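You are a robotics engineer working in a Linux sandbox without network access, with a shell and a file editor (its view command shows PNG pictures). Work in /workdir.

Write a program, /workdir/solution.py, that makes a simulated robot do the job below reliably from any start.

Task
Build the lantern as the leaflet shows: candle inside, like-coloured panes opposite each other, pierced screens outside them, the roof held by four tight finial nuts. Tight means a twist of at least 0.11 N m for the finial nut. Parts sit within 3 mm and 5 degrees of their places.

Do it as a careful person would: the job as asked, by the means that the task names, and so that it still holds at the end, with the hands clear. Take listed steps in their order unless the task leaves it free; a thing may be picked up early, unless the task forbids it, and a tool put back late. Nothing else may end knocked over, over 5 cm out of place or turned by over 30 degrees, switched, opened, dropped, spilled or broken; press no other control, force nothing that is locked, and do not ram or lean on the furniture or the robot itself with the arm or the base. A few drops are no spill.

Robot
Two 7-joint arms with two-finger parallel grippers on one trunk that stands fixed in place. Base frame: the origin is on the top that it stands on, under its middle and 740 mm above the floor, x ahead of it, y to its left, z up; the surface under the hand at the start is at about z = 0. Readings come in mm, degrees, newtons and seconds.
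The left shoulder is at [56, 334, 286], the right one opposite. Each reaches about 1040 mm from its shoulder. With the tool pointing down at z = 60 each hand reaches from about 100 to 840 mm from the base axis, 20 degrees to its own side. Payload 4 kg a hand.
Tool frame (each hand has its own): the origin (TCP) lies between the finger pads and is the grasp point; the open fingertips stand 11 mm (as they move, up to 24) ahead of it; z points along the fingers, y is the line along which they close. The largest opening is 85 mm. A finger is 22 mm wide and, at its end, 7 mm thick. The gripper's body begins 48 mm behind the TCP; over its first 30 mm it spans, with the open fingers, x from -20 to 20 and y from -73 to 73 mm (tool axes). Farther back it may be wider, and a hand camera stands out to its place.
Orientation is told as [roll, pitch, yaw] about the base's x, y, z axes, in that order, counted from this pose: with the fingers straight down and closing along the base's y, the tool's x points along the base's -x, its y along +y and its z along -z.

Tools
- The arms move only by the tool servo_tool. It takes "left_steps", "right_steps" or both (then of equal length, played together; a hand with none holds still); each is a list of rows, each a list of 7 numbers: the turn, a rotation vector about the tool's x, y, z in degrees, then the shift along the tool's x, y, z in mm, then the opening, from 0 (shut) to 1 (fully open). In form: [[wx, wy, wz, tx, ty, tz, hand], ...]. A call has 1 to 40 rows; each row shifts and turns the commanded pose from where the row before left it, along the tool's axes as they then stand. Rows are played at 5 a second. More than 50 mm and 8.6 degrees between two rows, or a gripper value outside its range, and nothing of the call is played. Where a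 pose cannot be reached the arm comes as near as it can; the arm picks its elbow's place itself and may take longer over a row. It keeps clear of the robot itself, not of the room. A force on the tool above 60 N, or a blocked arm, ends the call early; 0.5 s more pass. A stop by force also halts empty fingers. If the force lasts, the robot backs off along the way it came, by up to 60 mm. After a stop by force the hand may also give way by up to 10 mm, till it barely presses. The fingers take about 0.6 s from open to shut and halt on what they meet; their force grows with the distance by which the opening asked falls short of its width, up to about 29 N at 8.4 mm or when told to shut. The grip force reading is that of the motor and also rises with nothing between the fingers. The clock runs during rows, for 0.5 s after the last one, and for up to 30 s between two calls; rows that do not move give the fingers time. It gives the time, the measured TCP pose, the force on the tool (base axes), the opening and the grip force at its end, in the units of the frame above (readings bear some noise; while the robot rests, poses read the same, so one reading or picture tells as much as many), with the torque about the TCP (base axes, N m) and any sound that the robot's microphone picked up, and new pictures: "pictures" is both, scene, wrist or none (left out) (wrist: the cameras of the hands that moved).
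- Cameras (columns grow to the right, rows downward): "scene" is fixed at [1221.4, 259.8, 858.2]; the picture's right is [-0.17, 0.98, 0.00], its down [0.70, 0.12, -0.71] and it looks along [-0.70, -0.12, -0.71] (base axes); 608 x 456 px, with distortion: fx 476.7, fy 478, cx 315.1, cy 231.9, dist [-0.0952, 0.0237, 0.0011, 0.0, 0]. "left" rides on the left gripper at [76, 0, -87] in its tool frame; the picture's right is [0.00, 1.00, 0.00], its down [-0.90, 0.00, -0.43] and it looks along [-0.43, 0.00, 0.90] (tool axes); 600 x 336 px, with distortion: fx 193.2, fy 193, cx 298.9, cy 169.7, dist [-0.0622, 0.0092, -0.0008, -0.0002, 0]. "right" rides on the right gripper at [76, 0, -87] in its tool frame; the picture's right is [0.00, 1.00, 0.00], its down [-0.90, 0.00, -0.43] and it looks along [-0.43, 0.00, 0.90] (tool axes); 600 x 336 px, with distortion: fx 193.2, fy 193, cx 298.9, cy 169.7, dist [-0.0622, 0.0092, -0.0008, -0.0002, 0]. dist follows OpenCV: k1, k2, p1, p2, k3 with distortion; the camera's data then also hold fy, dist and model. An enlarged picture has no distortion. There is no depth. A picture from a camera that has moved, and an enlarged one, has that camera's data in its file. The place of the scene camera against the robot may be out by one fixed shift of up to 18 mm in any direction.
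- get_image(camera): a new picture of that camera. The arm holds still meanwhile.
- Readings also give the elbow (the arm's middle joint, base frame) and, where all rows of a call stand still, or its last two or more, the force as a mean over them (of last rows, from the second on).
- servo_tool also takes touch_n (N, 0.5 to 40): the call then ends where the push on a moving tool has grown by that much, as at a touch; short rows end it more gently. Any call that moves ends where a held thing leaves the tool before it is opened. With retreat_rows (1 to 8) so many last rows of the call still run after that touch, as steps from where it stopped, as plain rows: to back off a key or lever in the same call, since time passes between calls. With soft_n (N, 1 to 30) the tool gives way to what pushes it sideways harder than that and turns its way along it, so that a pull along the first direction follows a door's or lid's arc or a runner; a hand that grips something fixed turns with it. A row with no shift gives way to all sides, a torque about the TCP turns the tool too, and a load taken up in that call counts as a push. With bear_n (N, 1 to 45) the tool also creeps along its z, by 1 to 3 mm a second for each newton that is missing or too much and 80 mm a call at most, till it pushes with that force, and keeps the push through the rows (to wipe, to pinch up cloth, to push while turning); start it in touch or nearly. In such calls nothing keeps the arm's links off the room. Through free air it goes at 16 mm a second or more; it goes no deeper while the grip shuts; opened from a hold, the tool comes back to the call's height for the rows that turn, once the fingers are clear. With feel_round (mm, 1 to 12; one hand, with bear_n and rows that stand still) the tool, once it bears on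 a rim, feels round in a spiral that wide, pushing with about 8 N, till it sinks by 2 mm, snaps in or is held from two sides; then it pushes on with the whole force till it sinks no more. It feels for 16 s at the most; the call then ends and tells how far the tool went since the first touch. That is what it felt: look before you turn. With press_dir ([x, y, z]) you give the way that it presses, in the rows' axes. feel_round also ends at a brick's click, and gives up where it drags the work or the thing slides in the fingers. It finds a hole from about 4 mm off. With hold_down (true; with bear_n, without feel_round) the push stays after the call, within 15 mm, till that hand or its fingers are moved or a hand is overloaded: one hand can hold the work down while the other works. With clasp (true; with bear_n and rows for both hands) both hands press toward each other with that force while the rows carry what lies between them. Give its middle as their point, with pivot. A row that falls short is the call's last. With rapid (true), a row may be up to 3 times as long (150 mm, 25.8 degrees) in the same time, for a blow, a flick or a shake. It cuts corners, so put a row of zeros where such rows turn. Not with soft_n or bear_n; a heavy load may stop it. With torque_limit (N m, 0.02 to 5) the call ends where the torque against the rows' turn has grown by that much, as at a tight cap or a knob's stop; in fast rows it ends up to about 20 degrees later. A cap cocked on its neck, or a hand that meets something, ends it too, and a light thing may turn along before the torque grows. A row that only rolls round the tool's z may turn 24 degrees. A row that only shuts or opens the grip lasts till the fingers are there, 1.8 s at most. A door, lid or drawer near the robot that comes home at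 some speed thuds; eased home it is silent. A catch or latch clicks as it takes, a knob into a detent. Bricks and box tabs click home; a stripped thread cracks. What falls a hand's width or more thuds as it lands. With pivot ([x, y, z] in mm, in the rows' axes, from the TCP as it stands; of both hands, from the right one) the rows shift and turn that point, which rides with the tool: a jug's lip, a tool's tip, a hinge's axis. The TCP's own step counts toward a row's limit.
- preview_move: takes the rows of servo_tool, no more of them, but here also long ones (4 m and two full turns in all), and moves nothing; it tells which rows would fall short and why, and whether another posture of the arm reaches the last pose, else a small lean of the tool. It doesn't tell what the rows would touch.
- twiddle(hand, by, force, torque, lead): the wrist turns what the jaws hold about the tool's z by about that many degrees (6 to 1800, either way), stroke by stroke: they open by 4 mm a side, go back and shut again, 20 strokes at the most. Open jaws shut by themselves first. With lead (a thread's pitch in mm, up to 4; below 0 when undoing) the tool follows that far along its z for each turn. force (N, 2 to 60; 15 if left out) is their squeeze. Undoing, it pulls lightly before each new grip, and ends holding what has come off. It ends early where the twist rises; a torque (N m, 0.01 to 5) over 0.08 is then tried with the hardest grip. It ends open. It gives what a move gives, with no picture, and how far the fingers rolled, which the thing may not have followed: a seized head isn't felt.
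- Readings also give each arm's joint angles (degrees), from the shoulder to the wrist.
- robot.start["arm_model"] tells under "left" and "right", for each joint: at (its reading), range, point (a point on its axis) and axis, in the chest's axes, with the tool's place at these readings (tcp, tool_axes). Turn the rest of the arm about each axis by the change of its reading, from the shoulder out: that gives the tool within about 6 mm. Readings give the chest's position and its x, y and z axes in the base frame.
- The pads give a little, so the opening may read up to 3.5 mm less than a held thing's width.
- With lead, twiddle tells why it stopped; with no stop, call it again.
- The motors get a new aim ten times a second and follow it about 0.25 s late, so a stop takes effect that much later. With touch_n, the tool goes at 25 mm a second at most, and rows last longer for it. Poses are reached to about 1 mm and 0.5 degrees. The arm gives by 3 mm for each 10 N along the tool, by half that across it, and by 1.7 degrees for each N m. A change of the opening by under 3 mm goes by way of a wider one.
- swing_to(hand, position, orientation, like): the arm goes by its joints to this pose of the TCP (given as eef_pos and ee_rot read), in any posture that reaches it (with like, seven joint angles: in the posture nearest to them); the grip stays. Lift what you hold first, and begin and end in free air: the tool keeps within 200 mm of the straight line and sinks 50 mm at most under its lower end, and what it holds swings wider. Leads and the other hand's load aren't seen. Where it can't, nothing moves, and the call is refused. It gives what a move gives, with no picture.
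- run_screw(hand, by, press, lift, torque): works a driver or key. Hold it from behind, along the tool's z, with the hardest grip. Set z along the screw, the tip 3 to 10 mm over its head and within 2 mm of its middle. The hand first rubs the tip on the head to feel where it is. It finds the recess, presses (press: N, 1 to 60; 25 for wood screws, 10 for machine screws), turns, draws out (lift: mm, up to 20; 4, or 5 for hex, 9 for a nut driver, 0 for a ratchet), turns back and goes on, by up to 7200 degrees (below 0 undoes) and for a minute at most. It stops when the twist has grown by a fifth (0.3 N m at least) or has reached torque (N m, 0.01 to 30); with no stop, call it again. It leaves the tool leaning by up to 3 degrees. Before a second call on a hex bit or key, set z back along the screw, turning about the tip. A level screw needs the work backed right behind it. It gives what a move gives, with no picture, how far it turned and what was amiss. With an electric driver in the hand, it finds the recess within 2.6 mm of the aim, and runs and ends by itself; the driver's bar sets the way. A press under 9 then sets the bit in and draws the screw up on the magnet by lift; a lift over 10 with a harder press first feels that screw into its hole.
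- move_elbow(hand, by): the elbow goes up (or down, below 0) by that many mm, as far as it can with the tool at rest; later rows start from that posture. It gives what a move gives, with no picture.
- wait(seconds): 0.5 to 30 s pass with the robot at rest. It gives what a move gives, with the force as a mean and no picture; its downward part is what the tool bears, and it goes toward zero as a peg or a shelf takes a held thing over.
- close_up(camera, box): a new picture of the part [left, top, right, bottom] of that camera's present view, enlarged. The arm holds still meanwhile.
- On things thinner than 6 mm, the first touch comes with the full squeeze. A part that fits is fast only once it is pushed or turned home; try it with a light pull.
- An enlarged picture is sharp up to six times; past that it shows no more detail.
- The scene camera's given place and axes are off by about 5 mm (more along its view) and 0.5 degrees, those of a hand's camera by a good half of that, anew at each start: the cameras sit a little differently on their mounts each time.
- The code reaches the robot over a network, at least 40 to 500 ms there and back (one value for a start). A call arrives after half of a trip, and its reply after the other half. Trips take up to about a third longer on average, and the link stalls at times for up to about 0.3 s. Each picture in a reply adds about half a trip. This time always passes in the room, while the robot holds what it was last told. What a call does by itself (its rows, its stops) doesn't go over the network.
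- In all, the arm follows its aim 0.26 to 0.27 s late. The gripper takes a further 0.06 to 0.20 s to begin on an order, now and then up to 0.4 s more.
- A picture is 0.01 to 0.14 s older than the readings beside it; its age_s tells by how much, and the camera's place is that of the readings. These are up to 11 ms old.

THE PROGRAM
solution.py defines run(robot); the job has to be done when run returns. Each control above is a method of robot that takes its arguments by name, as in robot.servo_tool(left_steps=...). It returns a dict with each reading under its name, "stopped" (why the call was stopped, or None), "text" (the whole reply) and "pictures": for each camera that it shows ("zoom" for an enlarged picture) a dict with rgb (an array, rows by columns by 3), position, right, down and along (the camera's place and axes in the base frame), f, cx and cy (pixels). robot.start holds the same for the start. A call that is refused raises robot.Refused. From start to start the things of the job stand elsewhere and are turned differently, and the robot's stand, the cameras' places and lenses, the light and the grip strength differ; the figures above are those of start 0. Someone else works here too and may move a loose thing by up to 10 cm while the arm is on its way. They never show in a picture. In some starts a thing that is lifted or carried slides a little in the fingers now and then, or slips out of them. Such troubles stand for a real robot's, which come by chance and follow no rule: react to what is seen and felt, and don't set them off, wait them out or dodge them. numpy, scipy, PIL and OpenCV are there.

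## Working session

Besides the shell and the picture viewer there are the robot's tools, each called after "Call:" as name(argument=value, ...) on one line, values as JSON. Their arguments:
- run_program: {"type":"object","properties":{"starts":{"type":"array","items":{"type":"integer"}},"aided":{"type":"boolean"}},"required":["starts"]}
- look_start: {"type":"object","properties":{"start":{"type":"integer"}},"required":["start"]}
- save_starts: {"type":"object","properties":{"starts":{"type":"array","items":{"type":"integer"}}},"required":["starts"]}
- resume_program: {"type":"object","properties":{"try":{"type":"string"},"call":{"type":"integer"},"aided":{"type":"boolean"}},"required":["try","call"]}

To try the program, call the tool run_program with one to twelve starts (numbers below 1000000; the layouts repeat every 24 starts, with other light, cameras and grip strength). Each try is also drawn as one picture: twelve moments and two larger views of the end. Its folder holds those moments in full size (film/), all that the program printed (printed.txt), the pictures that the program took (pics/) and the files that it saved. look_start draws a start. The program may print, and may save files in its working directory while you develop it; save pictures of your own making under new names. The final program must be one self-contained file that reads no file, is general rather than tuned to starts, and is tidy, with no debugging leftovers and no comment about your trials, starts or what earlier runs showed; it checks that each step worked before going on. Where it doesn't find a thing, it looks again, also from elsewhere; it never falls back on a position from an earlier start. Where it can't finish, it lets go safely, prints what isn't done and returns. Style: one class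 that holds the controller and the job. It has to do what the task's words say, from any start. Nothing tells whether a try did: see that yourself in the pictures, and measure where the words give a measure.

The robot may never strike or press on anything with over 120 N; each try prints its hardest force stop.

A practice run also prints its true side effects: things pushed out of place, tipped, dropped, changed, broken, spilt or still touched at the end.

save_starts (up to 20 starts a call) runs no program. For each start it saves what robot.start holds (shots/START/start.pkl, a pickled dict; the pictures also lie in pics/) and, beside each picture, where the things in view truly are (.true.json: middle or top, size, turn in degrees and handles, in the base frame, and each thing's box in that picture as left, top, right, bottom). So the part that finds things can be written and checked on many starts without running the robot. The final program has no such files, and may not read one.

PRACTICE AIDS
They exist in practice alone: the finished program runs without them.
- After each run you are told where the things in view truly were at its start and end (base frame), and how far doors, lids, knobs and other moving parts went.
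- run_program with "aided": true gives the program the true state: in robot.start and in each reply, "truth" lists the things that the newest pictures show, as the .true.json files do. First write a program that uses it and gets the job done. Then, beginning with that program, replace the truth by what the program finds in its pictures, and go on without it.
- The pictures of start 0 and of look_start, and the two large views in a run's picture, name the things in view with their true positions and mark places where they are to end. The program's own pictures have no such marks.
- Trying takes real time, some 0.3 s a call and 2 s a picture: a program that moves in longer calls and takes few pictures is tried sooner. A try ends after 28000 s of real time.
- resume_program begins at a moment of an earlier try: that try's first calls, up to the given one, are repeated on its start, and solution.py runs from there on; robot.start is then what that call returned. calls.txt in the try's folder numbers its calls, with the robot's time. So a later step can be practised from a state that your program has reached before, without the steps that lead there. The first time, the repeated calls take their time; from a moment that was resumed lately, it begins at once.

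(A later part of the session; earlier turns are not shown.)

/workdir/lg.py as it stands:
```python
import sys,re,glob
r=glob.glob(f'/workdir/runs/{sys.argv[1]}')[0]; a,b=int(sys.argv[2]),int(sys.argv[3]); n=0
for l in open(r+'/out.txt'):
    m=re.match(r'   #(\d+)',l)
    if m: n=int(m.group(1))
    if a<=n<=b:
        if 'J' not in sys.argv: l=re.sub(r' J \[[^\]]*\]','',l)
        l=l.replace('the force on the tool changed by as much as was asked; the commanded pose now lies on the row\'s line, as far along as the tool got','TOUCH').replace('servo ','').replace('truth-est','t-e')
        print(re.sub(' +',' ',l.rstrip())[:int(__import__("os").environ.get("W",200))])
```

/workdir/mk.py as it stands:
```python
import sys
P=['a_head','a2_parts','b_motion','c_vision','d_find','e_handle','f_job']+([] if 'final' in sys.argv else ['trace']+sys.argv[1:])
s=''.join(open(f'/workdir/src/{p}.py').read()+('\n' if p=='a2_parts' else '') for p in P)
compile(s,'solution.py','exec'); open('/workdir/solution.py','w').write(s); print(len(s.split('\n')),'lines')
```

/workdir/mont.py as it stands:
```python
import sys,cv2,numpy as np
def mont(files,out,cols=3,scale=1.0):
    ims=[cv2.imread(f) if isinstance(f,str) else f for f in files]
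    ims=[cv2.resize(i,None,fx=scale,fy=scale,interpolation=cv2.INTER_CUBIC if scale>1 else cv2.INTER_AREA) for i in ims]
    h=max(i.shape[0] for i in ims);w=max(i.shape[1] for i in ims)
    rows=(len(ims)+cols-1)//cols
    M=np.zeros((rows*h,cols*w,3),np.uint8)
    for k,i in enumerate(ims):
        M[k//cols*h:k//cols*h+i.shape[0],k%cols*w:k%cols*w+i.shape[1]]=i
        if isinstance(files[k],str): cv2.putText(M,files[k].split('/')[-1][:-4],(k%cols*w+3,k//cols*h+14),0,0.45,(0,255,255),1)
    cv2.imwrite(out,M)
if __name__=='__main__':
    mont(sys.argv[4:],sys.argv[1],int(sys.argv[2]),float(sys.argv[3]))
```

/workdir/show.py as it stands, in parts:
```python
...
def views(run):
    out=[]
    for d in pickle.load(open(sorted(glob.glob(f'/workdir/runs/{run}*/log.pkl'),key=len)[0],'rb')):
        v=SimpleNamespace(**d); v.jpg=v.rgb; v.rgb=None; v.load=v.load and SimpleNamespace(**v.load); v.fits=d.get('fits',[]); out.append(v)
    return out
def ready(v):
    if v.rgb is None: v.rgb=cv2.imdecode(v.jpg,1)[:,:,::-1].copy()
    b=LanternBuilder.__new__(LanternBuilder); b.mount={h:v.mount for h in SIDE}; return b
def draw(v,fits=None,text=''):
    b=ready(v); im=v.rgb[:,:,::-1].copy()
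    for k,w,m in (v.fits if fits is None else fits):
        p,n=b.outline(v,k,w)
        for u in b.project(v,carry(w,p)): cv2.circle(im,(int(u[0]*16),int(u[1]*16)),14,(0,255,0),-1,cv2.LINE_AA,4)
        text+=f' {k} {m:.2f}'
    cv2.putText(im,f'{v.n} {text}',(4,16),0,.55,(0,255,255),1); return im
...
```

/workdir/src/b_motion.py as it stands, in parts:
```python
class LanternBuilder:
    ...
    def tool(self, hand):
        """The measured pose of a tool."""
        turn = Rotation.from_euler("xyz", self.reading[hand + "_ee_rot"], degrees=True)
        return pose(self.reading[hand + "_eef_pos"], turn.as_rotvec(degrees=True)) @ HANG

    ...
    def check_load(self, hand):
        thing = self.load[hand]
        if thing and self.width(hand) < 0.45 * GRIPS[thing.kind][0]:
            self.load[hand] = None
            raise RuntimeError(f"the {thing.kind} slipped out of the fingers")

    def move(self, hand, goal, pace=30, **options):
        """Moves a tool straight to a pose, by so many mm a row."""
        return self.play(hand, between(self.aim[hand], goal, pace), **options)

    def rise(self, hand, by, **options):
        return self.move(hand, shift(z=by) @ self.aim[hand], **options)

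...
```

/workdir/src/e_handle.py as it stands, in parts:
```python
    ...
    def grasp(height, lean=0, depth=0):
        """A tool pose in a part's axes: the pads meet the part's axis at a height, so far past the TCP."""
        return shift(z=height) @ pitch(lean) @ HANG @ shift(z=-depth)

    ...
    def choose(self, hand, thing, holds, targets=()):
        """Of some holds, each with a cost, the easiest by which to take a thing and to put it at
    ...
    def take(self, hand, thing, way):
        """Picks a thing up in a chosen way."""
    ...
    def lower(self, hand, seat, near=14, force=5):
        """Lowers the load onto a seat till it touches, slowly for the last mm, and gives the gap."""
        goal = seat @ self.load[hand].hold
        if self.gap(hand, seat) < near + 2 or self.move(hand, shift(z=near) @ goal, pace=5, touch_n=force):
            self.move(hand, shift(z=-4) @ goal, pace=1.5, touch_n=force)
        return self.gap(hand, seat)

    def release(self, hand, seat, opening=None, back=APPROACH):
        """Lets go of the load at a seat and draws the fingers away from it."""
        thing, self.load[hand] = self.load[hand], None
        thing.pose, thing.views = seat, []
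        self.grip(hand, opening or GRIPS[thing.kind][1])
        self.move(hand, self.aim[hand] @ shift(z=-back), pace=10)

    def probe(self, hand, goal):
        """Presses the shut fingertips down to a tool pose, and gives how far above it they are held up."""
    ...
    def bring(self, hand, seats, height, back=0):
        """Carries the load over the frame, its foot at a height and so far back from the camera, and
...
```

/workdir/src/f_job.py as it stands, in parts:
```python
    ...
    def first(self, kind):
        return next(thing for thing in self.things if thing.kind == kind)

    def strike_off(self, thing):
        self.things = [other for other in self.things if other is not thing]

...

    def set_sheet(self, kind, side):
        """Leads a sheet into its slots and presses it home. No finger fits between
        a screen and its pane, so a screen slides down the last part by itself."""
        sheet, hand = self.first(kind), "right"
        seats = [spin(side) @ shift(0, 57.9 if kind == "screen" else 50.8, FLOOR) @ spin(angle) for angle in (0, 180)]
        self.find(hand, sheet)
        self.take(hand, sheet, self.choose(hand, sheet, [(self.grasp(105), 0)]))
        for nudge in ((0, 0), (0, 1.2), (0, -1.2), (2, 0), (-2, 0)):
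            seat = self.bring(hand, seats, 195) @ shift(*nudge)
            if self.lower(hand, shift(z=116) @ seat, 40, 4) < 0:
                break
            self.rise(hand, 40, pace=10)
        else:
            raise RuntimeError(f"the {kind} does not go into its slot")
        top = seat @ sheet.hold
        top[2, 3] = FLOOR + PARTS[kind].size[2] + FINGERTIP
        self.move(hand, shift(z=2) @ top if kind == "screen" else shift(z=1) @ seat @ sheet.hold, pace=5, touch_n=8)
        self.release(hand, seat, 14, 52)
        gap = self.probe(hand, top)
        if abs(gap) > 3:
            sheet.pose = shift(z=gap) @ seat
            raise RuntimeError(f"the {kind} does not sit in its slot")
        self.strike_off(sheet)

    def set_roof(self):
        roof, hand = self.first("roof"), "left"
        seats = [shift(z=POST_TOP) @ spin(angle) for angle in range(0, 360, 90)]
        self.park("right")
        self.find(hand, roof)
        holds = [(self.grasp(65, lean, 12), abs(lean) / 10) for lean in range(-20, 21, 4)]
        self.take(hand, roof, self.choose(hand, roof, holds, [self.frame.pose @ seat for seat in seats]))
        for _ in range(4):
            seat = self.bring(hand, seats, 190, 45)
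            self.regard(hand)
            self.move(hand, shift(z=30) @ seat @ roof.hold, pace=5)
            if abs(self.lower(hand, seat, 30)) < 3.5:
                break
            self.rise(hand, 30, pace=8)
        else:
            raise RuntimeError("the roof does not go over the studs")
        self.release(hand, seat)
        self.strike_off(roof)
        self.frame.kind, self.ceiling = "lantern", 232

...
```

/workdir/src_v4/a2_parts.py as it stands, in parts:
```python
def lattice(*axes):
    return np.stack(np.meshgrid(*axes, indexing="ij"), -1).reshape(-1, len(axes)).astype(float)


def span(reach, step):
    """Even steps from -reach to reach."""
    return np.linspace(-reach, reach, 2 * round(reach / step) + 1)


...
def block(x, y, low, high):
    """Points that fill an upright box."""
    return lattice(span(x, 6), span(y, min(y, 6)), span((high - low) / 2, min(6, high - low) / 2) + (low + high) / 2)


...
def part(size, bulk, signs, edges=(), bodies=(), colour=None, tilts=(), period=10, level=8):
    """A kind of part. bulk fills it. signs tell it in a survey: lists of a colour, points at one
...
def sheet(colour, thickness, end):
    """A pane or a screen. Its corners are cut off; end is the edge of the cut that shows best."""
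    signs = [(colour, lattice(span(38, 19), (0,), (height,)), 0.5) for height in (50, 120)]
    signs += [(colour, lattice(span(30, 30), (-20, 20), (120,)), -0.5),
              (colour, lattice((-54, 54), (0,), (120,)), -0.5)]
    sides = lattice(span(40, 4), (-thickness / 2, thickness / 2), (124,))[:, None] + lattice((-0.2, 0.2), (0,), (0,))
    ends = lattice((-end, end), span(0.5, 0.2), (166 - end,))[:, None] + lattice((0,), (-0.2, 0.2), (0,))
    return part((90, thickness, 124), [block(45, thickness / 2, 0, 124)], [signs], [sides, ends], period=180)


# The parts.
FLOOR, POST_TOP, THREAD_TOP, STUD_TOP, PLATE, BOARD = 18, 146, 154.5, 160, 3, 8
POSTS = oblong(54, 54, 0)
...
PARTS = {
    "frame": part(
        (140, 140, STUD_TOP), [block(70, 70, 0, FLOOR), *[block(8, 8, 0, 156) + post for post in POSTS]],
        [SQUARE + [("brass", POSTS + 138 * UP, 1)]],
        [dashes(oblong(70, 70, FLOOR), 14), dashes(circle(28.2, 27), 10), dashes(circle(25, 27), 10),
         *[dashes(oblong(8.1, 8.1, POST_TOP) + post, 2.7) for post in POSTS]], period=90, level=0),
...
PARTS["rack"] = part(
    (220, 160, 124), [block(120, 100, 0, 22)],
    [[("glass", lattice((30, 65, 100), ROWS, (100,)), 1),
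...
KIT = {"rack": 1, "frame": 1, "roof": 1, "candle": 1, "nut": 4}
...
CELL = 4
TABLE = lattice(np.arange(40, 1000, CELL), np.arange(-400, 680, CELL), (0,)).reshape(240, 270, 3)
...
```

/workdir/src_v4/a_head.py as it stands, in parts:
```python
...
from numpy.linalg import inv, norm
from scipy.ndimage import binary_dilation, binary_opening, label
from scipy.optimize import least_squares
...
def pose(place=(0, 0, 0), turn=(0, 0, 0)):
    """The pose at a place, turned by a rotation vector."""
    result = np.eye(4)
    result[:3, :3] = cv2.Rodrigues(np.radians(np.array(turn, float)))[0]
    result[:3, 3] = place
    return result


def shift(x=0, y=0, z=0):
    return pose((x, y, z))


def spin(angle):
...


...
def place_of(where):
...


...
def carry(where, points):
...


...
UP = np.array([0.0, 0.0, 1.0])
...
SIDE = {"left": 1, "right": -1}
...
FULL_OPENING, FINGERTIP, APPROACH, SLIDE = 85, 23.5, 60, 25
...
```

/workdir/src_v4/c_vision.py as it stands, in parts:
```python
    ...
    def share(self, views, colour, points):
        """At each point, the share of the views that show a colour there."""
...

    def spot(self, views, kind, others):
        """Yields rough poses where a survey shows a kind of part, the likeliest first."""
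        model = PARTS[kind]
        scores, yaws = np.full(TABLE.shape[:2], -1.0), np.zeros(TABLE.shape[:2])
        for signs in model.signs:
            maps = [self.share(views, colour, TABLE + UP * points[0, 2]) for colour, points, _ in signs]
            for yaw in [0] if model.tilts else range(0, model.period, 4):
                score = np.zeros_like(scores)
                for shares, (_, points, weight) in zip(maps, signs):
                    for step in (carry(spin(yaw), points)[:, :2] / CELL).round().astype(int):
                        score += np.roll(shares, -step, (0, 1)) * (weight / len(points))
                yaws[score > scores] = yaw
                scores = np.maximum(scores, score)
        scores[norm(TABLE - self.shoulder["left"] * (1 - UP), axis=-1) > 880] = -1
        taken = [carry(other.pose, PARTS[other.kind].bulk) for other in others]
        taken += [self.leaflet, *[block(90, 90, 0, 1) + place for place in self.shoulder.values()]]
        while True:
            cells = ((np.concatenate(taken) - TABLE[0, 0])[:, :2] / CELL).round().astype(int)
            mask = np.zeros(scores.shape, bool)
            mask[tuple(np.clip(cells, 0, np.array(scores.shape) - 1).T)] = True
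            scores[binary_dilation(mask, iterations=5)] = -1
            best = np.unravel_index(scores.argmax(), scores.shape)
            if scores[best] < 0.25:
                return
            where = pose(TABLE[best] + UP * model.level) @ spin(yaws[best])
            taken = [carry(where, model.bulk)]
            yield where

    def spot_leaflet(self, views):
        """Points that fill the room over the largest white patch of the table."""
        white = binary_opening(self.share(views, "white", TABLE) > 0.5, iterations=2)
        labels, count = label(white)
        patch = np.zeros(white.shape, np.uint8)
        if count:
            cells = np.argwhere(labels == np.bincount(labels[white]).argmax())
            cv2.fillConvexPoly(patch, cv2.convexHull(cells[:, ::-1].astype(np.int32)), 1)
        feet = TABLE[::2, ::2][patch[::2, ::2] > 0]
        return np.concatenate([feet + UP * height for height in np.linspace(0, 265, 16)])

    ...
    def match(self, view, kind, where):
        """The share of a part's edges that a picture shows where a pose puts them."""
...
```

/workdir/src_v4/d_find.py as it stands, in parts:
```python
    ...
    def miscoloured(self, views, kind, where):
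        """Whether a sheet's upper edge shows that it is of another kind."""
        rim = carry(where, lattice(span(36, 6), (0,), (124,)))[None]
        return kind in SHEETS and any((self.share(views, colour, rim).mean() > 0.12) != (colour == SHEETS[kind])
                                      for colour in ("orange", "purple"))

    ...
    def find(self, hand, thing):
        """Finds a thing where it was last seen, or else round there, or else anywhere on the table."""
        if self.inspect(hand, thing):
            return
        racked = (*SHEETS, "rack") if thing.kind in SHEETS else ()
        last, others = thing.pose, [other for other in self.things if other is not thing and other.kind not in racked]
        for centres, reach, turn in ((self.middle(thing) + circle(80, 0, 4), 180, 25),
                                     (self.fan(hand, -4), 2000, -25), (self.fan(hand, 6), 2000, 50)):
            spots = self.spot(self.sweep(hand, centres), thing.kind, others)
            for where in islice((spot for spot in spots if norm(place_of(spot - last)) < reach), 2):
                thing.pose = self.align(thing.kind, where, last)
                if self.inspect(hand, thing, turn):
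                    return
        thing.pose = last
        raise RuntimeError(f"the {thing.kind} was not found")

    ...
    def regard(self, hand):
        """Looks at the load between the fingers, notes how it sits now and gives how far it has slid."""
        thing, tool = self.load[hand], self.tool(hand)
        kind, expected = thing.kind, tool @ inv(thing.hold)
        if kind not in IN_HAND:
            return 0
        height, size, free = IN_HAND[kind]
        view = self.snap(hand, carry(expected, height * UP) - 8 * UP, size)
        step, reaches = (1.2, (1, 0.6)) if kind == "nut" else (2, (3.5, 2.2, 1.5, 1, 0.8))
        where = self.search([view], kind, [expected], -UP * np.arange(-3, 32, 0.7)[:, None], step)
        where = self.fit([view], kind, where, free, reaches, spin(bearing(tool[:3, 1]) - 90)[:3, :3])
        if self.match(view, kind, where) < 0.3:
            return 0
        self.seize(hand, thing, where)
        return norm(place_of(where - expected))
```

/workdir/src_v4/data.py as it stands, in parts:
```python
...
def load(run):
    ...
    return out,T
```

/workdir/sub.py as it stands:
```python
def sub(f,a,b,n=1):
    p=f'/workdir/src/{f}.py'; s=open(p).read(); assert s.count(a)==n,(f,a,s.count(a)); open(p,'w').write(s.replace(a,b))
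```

```bash
cd /workdir && python3 - <<'E'
from sub import sub
s=open('src/f_job.py').read()
a=s.index('    def set_sheet('); b=s.index('    def set_roof(')
s=s[:a]+'''    def insert(self, hand, slot):
        """Leads the held sheet into a slot and lets go. No finger fits between a
        screen and its pane, so a screen slides down the last part by itself."""
        sheet = self.load[hand]
        for nudge in ((0, 0), (0, 1.2), (2, 0), (0, -1.2), (-2, 0), (0, 2.5), (0, -2.5)):
            seat = self.bring(hand, [slot, slot @ spin(180)], 195) @ shift(*nudge)
            if self.lower(hand, shift(z=116) @ seat, 40, 7) < 0:
                break
            self.rise(hand, 40, pace=10)
        else:
            raise RuntimeError(f"the {sheet.kind} does not go into its slot")
        goal = shift(z=1) @ seat @ sheet.hold
        if sheet.kind == "screen":
            goal[2, 3] = FLOOR + SHEET_HEIGHT + FINGERTIP + 2
        self.move(hand, goal, pace=5, touch_n=8)
        self.release(hand, seat, 14, 52)

    def set_sheet(self, kind, side):
        """Sets a sheet in and presses on its edge, to feel that it is home.
        One that slips out right over its slot may have fallen home as well."""
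        sheet, hand = self.first(kind), "right"
        slot = spin(side) @ shift(0, 57.9 if kind == "screen" else 50.8, FLOOR)
        self.find(hand, sheet)
        self.take(hand, sheet, self.choose(hand, sheet, [(self.grasp(105), 0)]))
        try:
            self.insert(hand, slot)
        except RuntimeError:
            if self.load[hand] or norm(place_of(self.tool(hand) - self.frame.pose @ slot)[:2]) > 8:
                raise
        edge = carry(self.frame.pose @ slot, (0, 3.5, SHEET_HEIGHT + FINGERTIP))
        gap = self.probe(hand, pose(edge - place_of(self.aim[hand])) @ self.aim[hand])
        if abs(gap) > 3:
            sheet.pose = shift(z=gap) @ self.frame.pose @ slot
            raise RuntimeError(f"the {kind} does not sit in its slot")
        self.strike_off(sheet)

'''+s[b:]
open('src/f_job.py','w').write(s)
sub('e_handle',"""        goal = seat @ self.load[hand].hold
        if self.gap(hand, seat) < near + 2 or self.move(hand, shift(z=near) @ goal, pace=5, touch_n=force):
            self.move(hand, shift(z=-4) @ goal, pace=1.5, touch_n=force)
        return self.gap(hand, seat)
""","""        thing = self.load[hand]
        goal = seat @ thing.hold
        try:
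            if self.gap(hand, seat) < near + 2 or self.move(hand, shift(z=near) @ goal, pace=5, touch_n=force):
                self.move(hand, shift(z=-4) @ goal, pace=1.5, touch_n=force)
        except RuntimeError:
            thing.pose, thing.views = seat, []
            raise
        return self.gap(hand, seat)
""")
sub('e_handle','''"""Lowers the load onto a seat till it touches, slowly for the last mm, and gives the gap."""''','''"""Lowers the load onto a seat till it touches, slowly for the last mm, and gives the gap.
        A load that slips out meanwhile is next looked for on that seat."""''')
sub('a2_parts',"FLOOR, POST_TOP, THREAD_TOP, STUD_TOP, PLATE, BOARD = 18, 146, 154.5, 160, 3, 8","FLOOR, POST_TOP, THREAD_TOP, STUD_TOP, SHEET_HEIGHT, PLATE, BOARD = 18, 146, 154.5, 160, 124, 3, 8")
sub('a2_parts',"""thickness / 2), (124,))[:, None] + lattice((-0.2, 0.2), (0,), (0,))
    ends = lattice((-end, end), span(0.5, 0.2), (166 - end,))[:, None] + lattice((0,), (-0.2, 0.2), (0,))
    return part((90, thickness, 124), [block(45, thickness / 2, 0, 124)], [signs], [sides, ends], period=180)""","""thickness / 2), (SHEET_HEIGHT,))
    ends = lattice((-end, end), span(0.5, 0.2), (SHEET_HEIGHT + 42 - end,))
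    edges = [sides[:, None] + ((-0.2, 0, 0), (0.2, 0, 0)), ends[:, None] + ((0, -0.2, 0), (0, 0.2, 0))]
    return part((90, thickness, SHEET_HEIGHT), [block(45, thickness / 2, 0, SHEET_HEIGHT)], [signs], edges, period=180)""")
sub('a2_parts',"(220, 160, 124)","(220, 160, SHEET_HEIGHT)")
sub('d_find',"(0,), (124,)))[None]","(0,), (SHEET_HEIGHT,)))[None]")
E
python3 mk.py; python3 - <<'E'
import glob,re,numpy as np
# margins of near looks that were accepted / refused
rows={}
for f in glob.glob('/workdir/runs/025*/out.txt'):
    ms=[]
    for l in open(f):
        m=re.match(r'     match #\d+ (.*?) (\d\.\d\d) ',l)
        if m: ms.append(float(m[2]))
        m=re.match(r'  (inspect \w+|confirm) (.*?) (True|False)',l)
        if m:
            rows.setdefault((m[1].split()[0],m[2],m[3]),[]).append((round(np.mean(ms),2),min(ms),f.split('/')[3][9:])); ms=[]
        if l.startswith('  regard'):
            rows.setdefault(('regard',l.split()[1],''),[]).append((ms[-1],ms[-1],f.split('/')[3][9:])); ms=[]
for k in sorted(rows):
    r=sorted(rows[k]); print(k,len(r),[(float(a),b,c) for a,b,c in (r[:4] if k[2]!='False' else r[::-1][:6])])
E
```

```text
1260 lines
('confirm', 'candle', 'True') 36 [(0.54, 0.54, '56'), (0.67, 0.67, '54'), (0.67, 0.67, '57'), (0.69, 0.69, '51')]
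('confirm', 'frame', 'True') 134 [(0.45, 0.45, '53'), (0.48, 0.48, '56'), (0.48, 0.48, '56'), (0.5, 0.5, '53')]
('confirm', 'nut', 'False') 2 [(0.07, 0.07, '58'), (0.0, 0.0, '49')]
('confirm', 'nut', 'True') 144 [(0.41, 0.41, '49'), (0.49, 0.49, '56'), (0.52, 0.52, '52'), (0.53, 0.53, '52')]
('confirm', 'orange pane', 'True') 24 [(0.77, 0.77, '48'), (0.77, 0.77, '48'), (0.77, 0.77, '51'), (0.77, 0.77, '52')]
('confirm', 'purple pane', 'True') 24 [(0.75, 0.75, '55'), (0.77, 0.77, '48'), (0.77, 0.77, '48'), (0.77, 0.77, '51')]
('confirm', 'roof', 'True') 24 [(0.8, 0.8, '53'), (0.81, 0.81, '54'), (0.81, 0.81, '55'), (0.81, 0.81, '56')]
('confirm', 'screen', 'True') 54 [(0.33, 0.33, '51'), (0.37, 0.37, '51'), (0.4, 0.4, '51'), (0.44, 0.44, '51')]
('confirm', 'stud', 'True') 44 [(0.74, 0.74, '49'), (0.75, 0.75, '49'), (0.77, 0.77, '50'), (0.77, 0.77, '54')]
('inspect', 'candle', 'False') 3 [(0.23, 0.2, '48'), (0.22, 0.14, '48'), (0.16, 0.15, '48')]
('inspect', 'candle', 'True') 12 [(0.58, 0.44, '50'), (0.72, 0.66, '57'), (0.75, 0.71, '52'), (0.75, 0.74, '55')]
('inspect', 'frame', 'True') 24 [(0.57, 0.55, '51'), (0.58, 0.55, '56'), (0.59, 0.57, '53'), (0.6, 0.56, '55')]
('inspect', 'nut', 'False') 7 [(0.22, 0.08, '58'), (0.12, 0.05, '59'), (0.12, 0.0, '58'), (0.08, 0.0, '59'), (0.0, 0.0, '58'), (0.0, 0.0, '52')]
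('inspect', 'nut', 'True') 75 [(0.6, 0.47, '49'), (0.61, 0.42, '49'), (0.67, 0.65, '56'), (0.68, 0.67, '49')]
('inspect', 'orange pane', 'True') 24 [(0.54, 0.54, '48'), (0.54, 0.54, '49'), (0.56, 0.56, '54'), (0.6, 0.6, '50')]
('inspect', 'purple pane', 'True') 24 [(0.54, 0.54, '48'), (0.56, 0.56, '50'), (0.58, 0.58, '49'), (0.6, 0.6, '50')]
('inspect', 'rack', 'True') 12 [(0.53, 0.49, '53'), (0.55, 0.5, '59'), (0.55, 0.51, '58'), (0.56, 0.52, '51')]
('inspect', 'roof', 'True') 12 [(0.74, 0.59, '56'), (0.76, 0.67, '58'), (0.8, 0.71, '50'), (0.84, 0.79, '49')]
('inspect', 'screen', 'False') 1 [(0.32, 0.32, '51')]
('inspect', 'screen', 'True') 54 [(0.46, 0.46, '53'), (0.46, 0.46, '53'), (0.46, 0.46, '56'), (0.47, 0.47, '56')]
('regard', 'candle', '') 32 [(0.56, 0.56, '57'), (0.68, 0.68, '54'), (0.69, 0.69, '58'), (0.7, 0.7, '57')]
('regard', 'nut', '') 136 [(0.06, 0.06, '52'), (0.07, 0.07, '59'), (0.08, 0.08, '59'), (0.09, 0.09, '58')]
('regard', 'roof', '') 23 [(0.77, 0.77, '48'), (0.78, 0.78, '58'), (0.82, 0.82, '49'), (0.82, 0.82, '53')]
```

```bash
cd /workdir && for f in runs/025*/out.txt; do grep -B1 "regard nut" $f | grep match | awk -v f=$f '$4<0.5{printf "%s %s %s; ", substr(f,15,2), $2, $4}'; done; echo; W=150 python3 lg.py 025_start48 52 84 | grep -v "^ #"; python3 - <<'E'
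import sys; sys.path.insert(0,'/workdir')
from show import *
ims=[]
for r in ['025_start52','025_start59','025_start58']:
    for v in views(r):
        if hasattr(v,'regard') and v.regard[0]=='nut' and v.fits[-1][2]<0.4: ims.append(draw(v,text=r[-2:]))
V=views('025_start48'); ims=ims[:6]+[draw(v) for v in V if v.fits and v.fits[0][0]=='candle'][:3]
mont(ims,'/workdir/pics/m.png',3,0.6)
E
```

```text
48 #345 0.44; 48 #348 0.20; 48 #401 0.23; 48 #454 0.23; 49 #321 0.13; 49 #509 0.12; 50 #308 0.25; 50 #396 0.36; 52 #329 0.11; 52 #363 0.25; 52 #414 0.06; 53 #332 0.20; 53 #364 0.27; 53 #398 0.17; 54 #307 0.18; 54 #414 0.12; 55 #319 0.42; 55 #404 0.11; 56 #306 0.21; 56 #393 0.21; 57 #308 0.12; 57 #342 0.16; 57 #395 0.29; 58 #346 0.09; 58 #553 0.30; 59 #365 0.07; 59 #494 0.08; 
 match #51 candle 0.30 [684.6 589.8 22.2] y121.9 t90.0
 match #53 candle 0.14 [684.6 589.8 22.2] y121.9 t90.0
 inspect left candle False [684. 608. 8.] y0.0 t0.0
STEP sweep ['left'] # 53 cpu 19
 match #63 candle 0.20 [679.2 581.9 30.2] y107.5 t90.0
 match #65 candle 0.26 [679.2 581.9 30.2] y107.5 t90.0
 inspect left candle False [676. 608. 8.] y0.0 t0.0
 match #67 candle 0.15 [621.3 695.7 22.2] y-29.8 t90.0
 match #69 candle 0.17 [621.3 695.7 22.2] y-29.8 t90.0
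 inspect left candle False [640. 652. 8.] y0.0 t0.0
STEP sweep ['left'] # 69 cpu 25
```

View /workdir/pics/m.png

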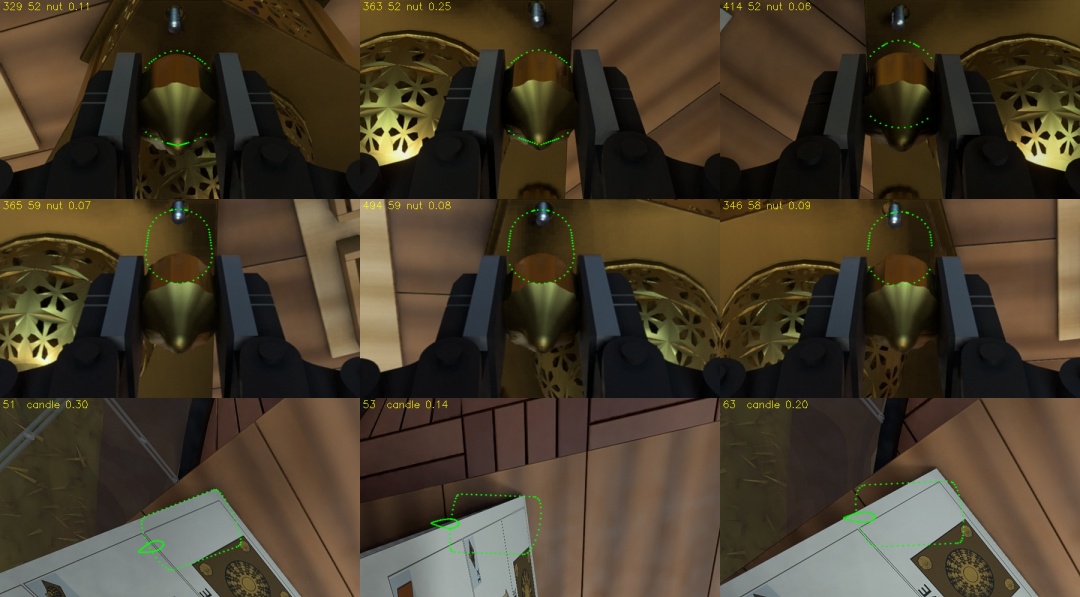

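```bash
cd /workdir && cat > /tmp/k1.py <<'E'
import sys; sys.path.insert(0,'/workdir')
from show import *
import inspect,textwrap,os
src=open('/workdir/src/c_vision.py').read(); a=src.index('    def spot('); e=src.index('    def spot_leaflet')
exec(textwrap.dedent(src[a:e]).replace('yield where','yield where, scores[best]'))
for run in sorted(glob.glob('/workdir/runs/02[35]*')):
    run=os.path.basename(run); V=views(run); S=[v for v in V if 'sweep' in v.by][:9]
    for v in S: b=ready(v)
    b.shoulder={'left':np.array([56,334,286.]),'right':np.array([56,-334,286.])}
    b.leaflet=b.spot_leaflet(S); T=[]; o=run[4:]
    for kind,count in KIT.items():
        r=list(islice(spot(b,S,kind,T),count+1)); T+=[SimpleNamespace(kind=kind,pose=w) for w,_ in r[:count]]
        o+=f' | {kind[:2]} '+' '.join(f'{s:.2f}' for _,s in r[count-1:])+(str([tuple(int(x) for x in w[:2,3]) for w,_ in r]) if kind=='candle' else '')
    print(o,flush=True)
E
python3 /tmp/k1.py
```

```text
start24 | ra 0.95 0.53 | fr 1.51 1.26 | ro 0.86 0.31 | ca 0.73 0.41[(724, 312), (324, 644)] | nu 0.83 0.44
start25 | ra 0.92 0.54 | fr 1.53 1.30 | ro 0.83 0.34 | ca 0.51 0.45[(720, 392), (236, 380)] | nu 0.80 0.46
start27 | ra 0.92 0.55 | fr 1.58 1.30 | ro 0.82 0.32 | ca 0.82 0.45[(744, 428), (716, 536)] | nu 0.89 0.40
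start28 | ra 0.95 0.57 | fr 1.53 1.26 | ro 0.84 0.31 | ca 0.81 0.41[(740, 396), (616, 584)] | nu 0.89 0.34
start31 | ra 0.94 0.56 | fr 1.60 1.21 | ro 0.83 0.33 | ca 0.67 0.67[(708, 456), (656, 600)] | nu 0.82 0.40
start32 | ra 0.95 0.53 | fr 1.68 1.25 | ro 0.85 0.33 | ca 0.83 0.43[(712, 428), (628, 588)] | nu 0.83 0.38
start33 | ra 0.93 0.51 | fr 1.63 1.23 | ro 0.81 0.31 | ca 0.71 0.34[(744, 388), (164, -300)] | nu 0.84 0.55
start34 | ra 0.94 0.51 | fr 1.57 1.26 | ro 0.83 0.32 | ca 0.76 0.45[(720, 360), (164, -300)] | nu 0.82 0.44
start35 | ra 0.94 0.57 | fr 1.60 1.27 | ro 0.83 0.32 | ca 0.64 0.46[(680, 304), (232, 408)] | nu 0.83 0.46
start38 | ra 0.95 0.52 | fr 1.45 1.25 | ro 0.83 0.28 | ca 0.65 0.35[(732, 432), (304, 652)] | nu 0.85 0.47
start45 | ra 0.92 0.53 | fr 1.55 1.23 | ro 0.83 0.32 | ca 0.76 0.37[(620, 364), (164, -300)] | nu 0.83 0.48
start47 | ra 0.95 0.57 | fr 1.65 1.33 | ro 0.85 0.34 | ca 0.67 0.31[(708, 392), (660, 540)] | nu 0.83 0.44
start48 | ra 0.94 0.45 | fr 1.56 1.25 | ro 0.83 0.32 | ca 0.66 0.60[(684, 608), (732, 316)] | nu 0.83 0.45
start49 | ra 0.93 0.52 | fr 1.56 1.27 | ro 0.82 0.28 | ca 0.71 0.50[(720, 392), (164, -300)] | nu 0.77 0.45
start50 | ra 0.92 0.44 | fr 1.45 1.27 | ro 0.84 0.31 | ca 0.84 0.33[(688, 412), (676, 532)] | nu 0.87 0.49
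start51 | ra 0.96 0.57 | fr 1.56 1.26 | ro 0.83 0.32 | ca 0.78 0.41[(740, 432), (248, 380)] | nu 0.88 0.45
start52 | ra 0.96 0.51 | fr 1.56 1.23 | ro 0.78 0.35 | ca 0.56 0.47[(740, 392), (616, 576)] | nu 0.86 0.46
start53 | ra 0.90 0.49 | fr 1.60 1.25 | ro 0.87 0.31 | ca 0.74 0.72[(560, 416), (604, 640)] | nu 0.86 0.52
start54 | ra 0.92 0.51 | fr 1.51 1.30 | ro 0.83 0.31 | ca 0.82 0.34[(748, 364), (340, 664)] | nu 0.83 0.46
start55 | ra 0.97 0.57 | fr 1.54 1.20 | ro 0.85 0.28 | ca 0.77 0.65[(696, 444), (656, 596)] | nu 0.84 0.42
start56 | ra 0.93 0.55 | fr 1.60 1.23 | ro 0.85 0.33 | ca 0.78 0.70[(716, 432), (616, 616)] | nu 0.81 0.34
start57 | ra 0.91 0.50 | fr 1.57 1.24 | ro 0.83 0.32 | ca 0.73 0.49[(744, 388), (164, -300)] | nu 0.83 0.46
start58 | ra 0.93 0.55 | fr 1.57 1.23 | ro 0.82 0.31 | ca 0.72 0.53[(716, 360), (164, -300)] | nu 0.83 0.46
start59 | ra 0.95 0.60 | fr 1.49 1.20 | ro 0.78 | ca 0.74 0.51[(684, 300), (164, -300)] | nu 0.79 0.45
```

```bash
cd /workdir && cat > /tmp/l2.py <<'E'
import sys; sys.path.insert(0,'/workdir')
from show import *
ims=[]
for run in ['023_start31','025_start48','025_start53','025_start55','025_start56','025_start52','023_start25','025_start49']:
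    V=views(run); S=[v for v in V if 'sweep' in v.by][:9]
    for v in S: b=ready(v)
    b.shoulder={'left':np.array([56,334,286.]),'right':np.array([56,-334,286.])}
    leaf=b.spot_leaflet(S); sh=b.share(S,'white',TABLE)
    im=np.repeat(np.clip(sh*255,0,255).astype(np.uint8)[...,None],3,2)
    c=((leaf-TABLE[0,0])[:,:2]/CELL).round().astype(np.int32); cv2.polylines(im,[cv2.convexHull(c[:,::-1].copy())],True,(0,255,0),1)
    im=im[:200,130:].copy(); cv2.putText(im,run[-2:],(4,16),0,.5,(0,255,255),1); ims.append(im)
mont(ims,'/workdir/pics/m.png',4,2)
E
python3 /tmp/l2.py
```

```text
(no output)
```

View /workdir/pics/m.png

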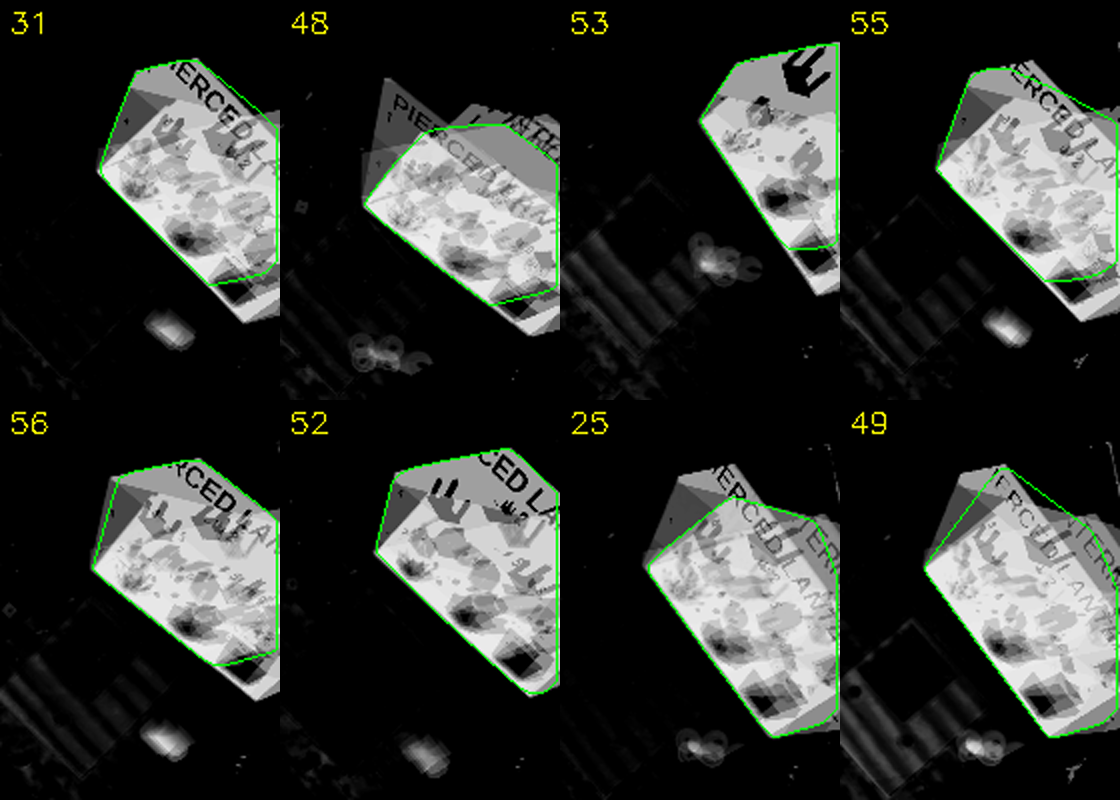

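```bash
cd /workdir && python3 - <<'E'
from sub import sub
sub('c_vision','white = binary_opening(self.share(views, "white", TABLE) > 0.5, iterations=2)','white = self.share(views, "white", TABLE) > 0.5')
sub('a_head','binary_dilation, binary_opening, label','binary_dilation, label')
sub('d_find','< reach), 2):','< reach), 3):')
sub('d_find','-UP * np.arange(-3, 32, 0.7)[:, None]','-UP * np.arange(-3, 0.45 * PARTS[kind].size[2], 0.7)[:, None]')
E
python3 /tmp/k1.py | cut -d'|' -f1,5; python3 /tmp/l2.py
```

```text
start24 | ca 0.73 0.38[(724, 312), (72, -12)] 
start25 | ca 0.51 0.34[(720, 392), (684, 500)] 
start27 | ca 0.82 0.40[(744, 428), (164, -308)] 
start28 | ca 0.81 0.41[(740, 396), (616, 584)] 
start31 | ca 0.67 0.48[(708, 456), (164, -308)] 
start32 | ca 0.83 0.43[(712, 428), (628, 588)] 
start33 | ca 0.71 0.34[(744, 388), (164, -300)] 
start34 | ca 0.76 0.45[(720, 360), (164, -300)] 
start35 | ca 0.64 0.37[(680, 304), (164, -300)] 
start38 | ca 0.65 0.30[(732, 432), (652, 548)] 
start45 | ca 0.76 0.37[(620, 364), (164, -300)] 
start47 | ca 0.67 0.31[(708, 392), (660, 540)] 
start48 | ca 0.60 0.49[(732, 316), (164, -300)] 
start49 | ca 0.71 0.50[(720, 392), (164, -300)] 
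start50 | ca 0.84 0.33[(688, 412), (676, 532)] 
start51 | ca 0.78 0.41[(740, 432), (248, 380)] 
start52 | ca 0.56 0.47[(740, 392), (616, 576)] 
start53 | ca 0.74 0.44[(560, 416), (604, 596)] 
start54 | ca 0.82 0.33[(748, 364), (780, 396)] 
start55 | ca 0.77 0.47[(696, 444), (164, -300)] 
start56 | ca 0.78 0.39[(716, 432), (624, 584)] 
start57 | ca 0.73 0.49[(744, 388), (164, -300)] 
start58 | ca 0.72 0.53[(716, 360), (164, -300)] 
start59 | ca 0.74 0.51[(684, 300), (164, -300)] 
```

```bash
cd /workdir && python3 - <<'E'
from sub import sub
sub('c_vision',"""        scores[norm(TABLE - self.shoulder["left"] * (1 - UP), axis=-1) > 880] = -1
        taken = [carry(other.pose, PARTS[other.kind].bulk) for other in others]
        taken += [self.leaflet, *[block(90, 90, 0, 1) + place for place in self.shoulder.values()]]
""","""        left, right = (norm(TABLE - self.shoulder[hand] * (1 - UP), axis=-1) for hand in SIDE)
        scores[(left > 880) | (np.minimum(left, right) < 170)] = -1
        taken = [self.leaflet, *[carry(other.pose, PARTS[other.kind].bulk) for other in others]]
""")
E
python3 /tmp/k1.py | cut -d'|' -f1,5,6 | awk '{print}' | head -24; python3 mk.py
```

```text
start24 | ca 0.73 0.38[(724, 312), (72, -12)] | nu 0.83 0.42
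start25 | ca 0.51 0.34[(720, 392), (684, 500)] | nu 0.80 0.38
start27 | ca 0.82 0.39[(744, 428), (248, 372)] | nu 0.89 0.33
start28 | ca 0.81 0.41[(740, 396), (616, 584)] | nu 0.89 0.34
start31 | ca 0.67 0.37[(708, 456), (692, 416)] | nu 0.82 0.34
start32 | ca 0.83 0.43[(712, 428), (628, 588)] | nu 0.83 0.38
start33 | ca 0.71 0.29[(744, 388), (680, 528)] | nu 0.84 0.37
start34 | ca 0.76 0.32[(720, 360), (652, 508)] | nu 0.82 0.34
start35 | ca 0.64 0.31[(680, 304), (684, 540)] | nu 0.83 0.37
start38 | ca 0.65 0.30[(732, 432), (652, 548)] | nu 0.85 0.38
start45 | ca 0.76 0.28[(620, 364), (664, 552)] | nu 0.83 0.33
start47 | ca 0.67 0.31[(708, 392), (660, 540)] | nu 0.83 0.33
start48 | ca 0.60 0.34[(732, 316), (248, 352)] | nu 0.83 0.41
start49 | ca 0.71 0.29[(720, 392), (696, 504)] | nu 0.77 0.43
start50 | ca 0.84 0.33[(688, 412), (676, 532)] | nu 0.87 0.38
start51 | ca 0.78 0.41[(740, 432), (248, 380)] | nu 0.88 0.35
start52 | ca 0.56 0.47[(740, 392), (616, 576)] | nu 0.86 0.46
start53 | ca 0.74 0.44[(560, 416), (604, 596)] | nu 0.86 0.33
start54 | ca 0.82 0.33[(748, 364), (780, 396)] | nu 0.83 0.45
start55 | ca 0.77 0.30[(696, 444), (664, 556)] | nu 0.84 0.34
start56 | ca 0.78 0.39[(716, 432), (624, 584)] | nu 0.81 0.34
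start57 | ca 0.73 0.31[(744, 388), (580, 452)] | nu 0.83 0.38
start58 | ca 0.72 0.33[(716, 360), (652, 508)] | nu 0.83 0.37
start59 | ca 0.74 0.27[(684, 300), (52, -24)] | nu 0.79 0.37
1260 lines
```

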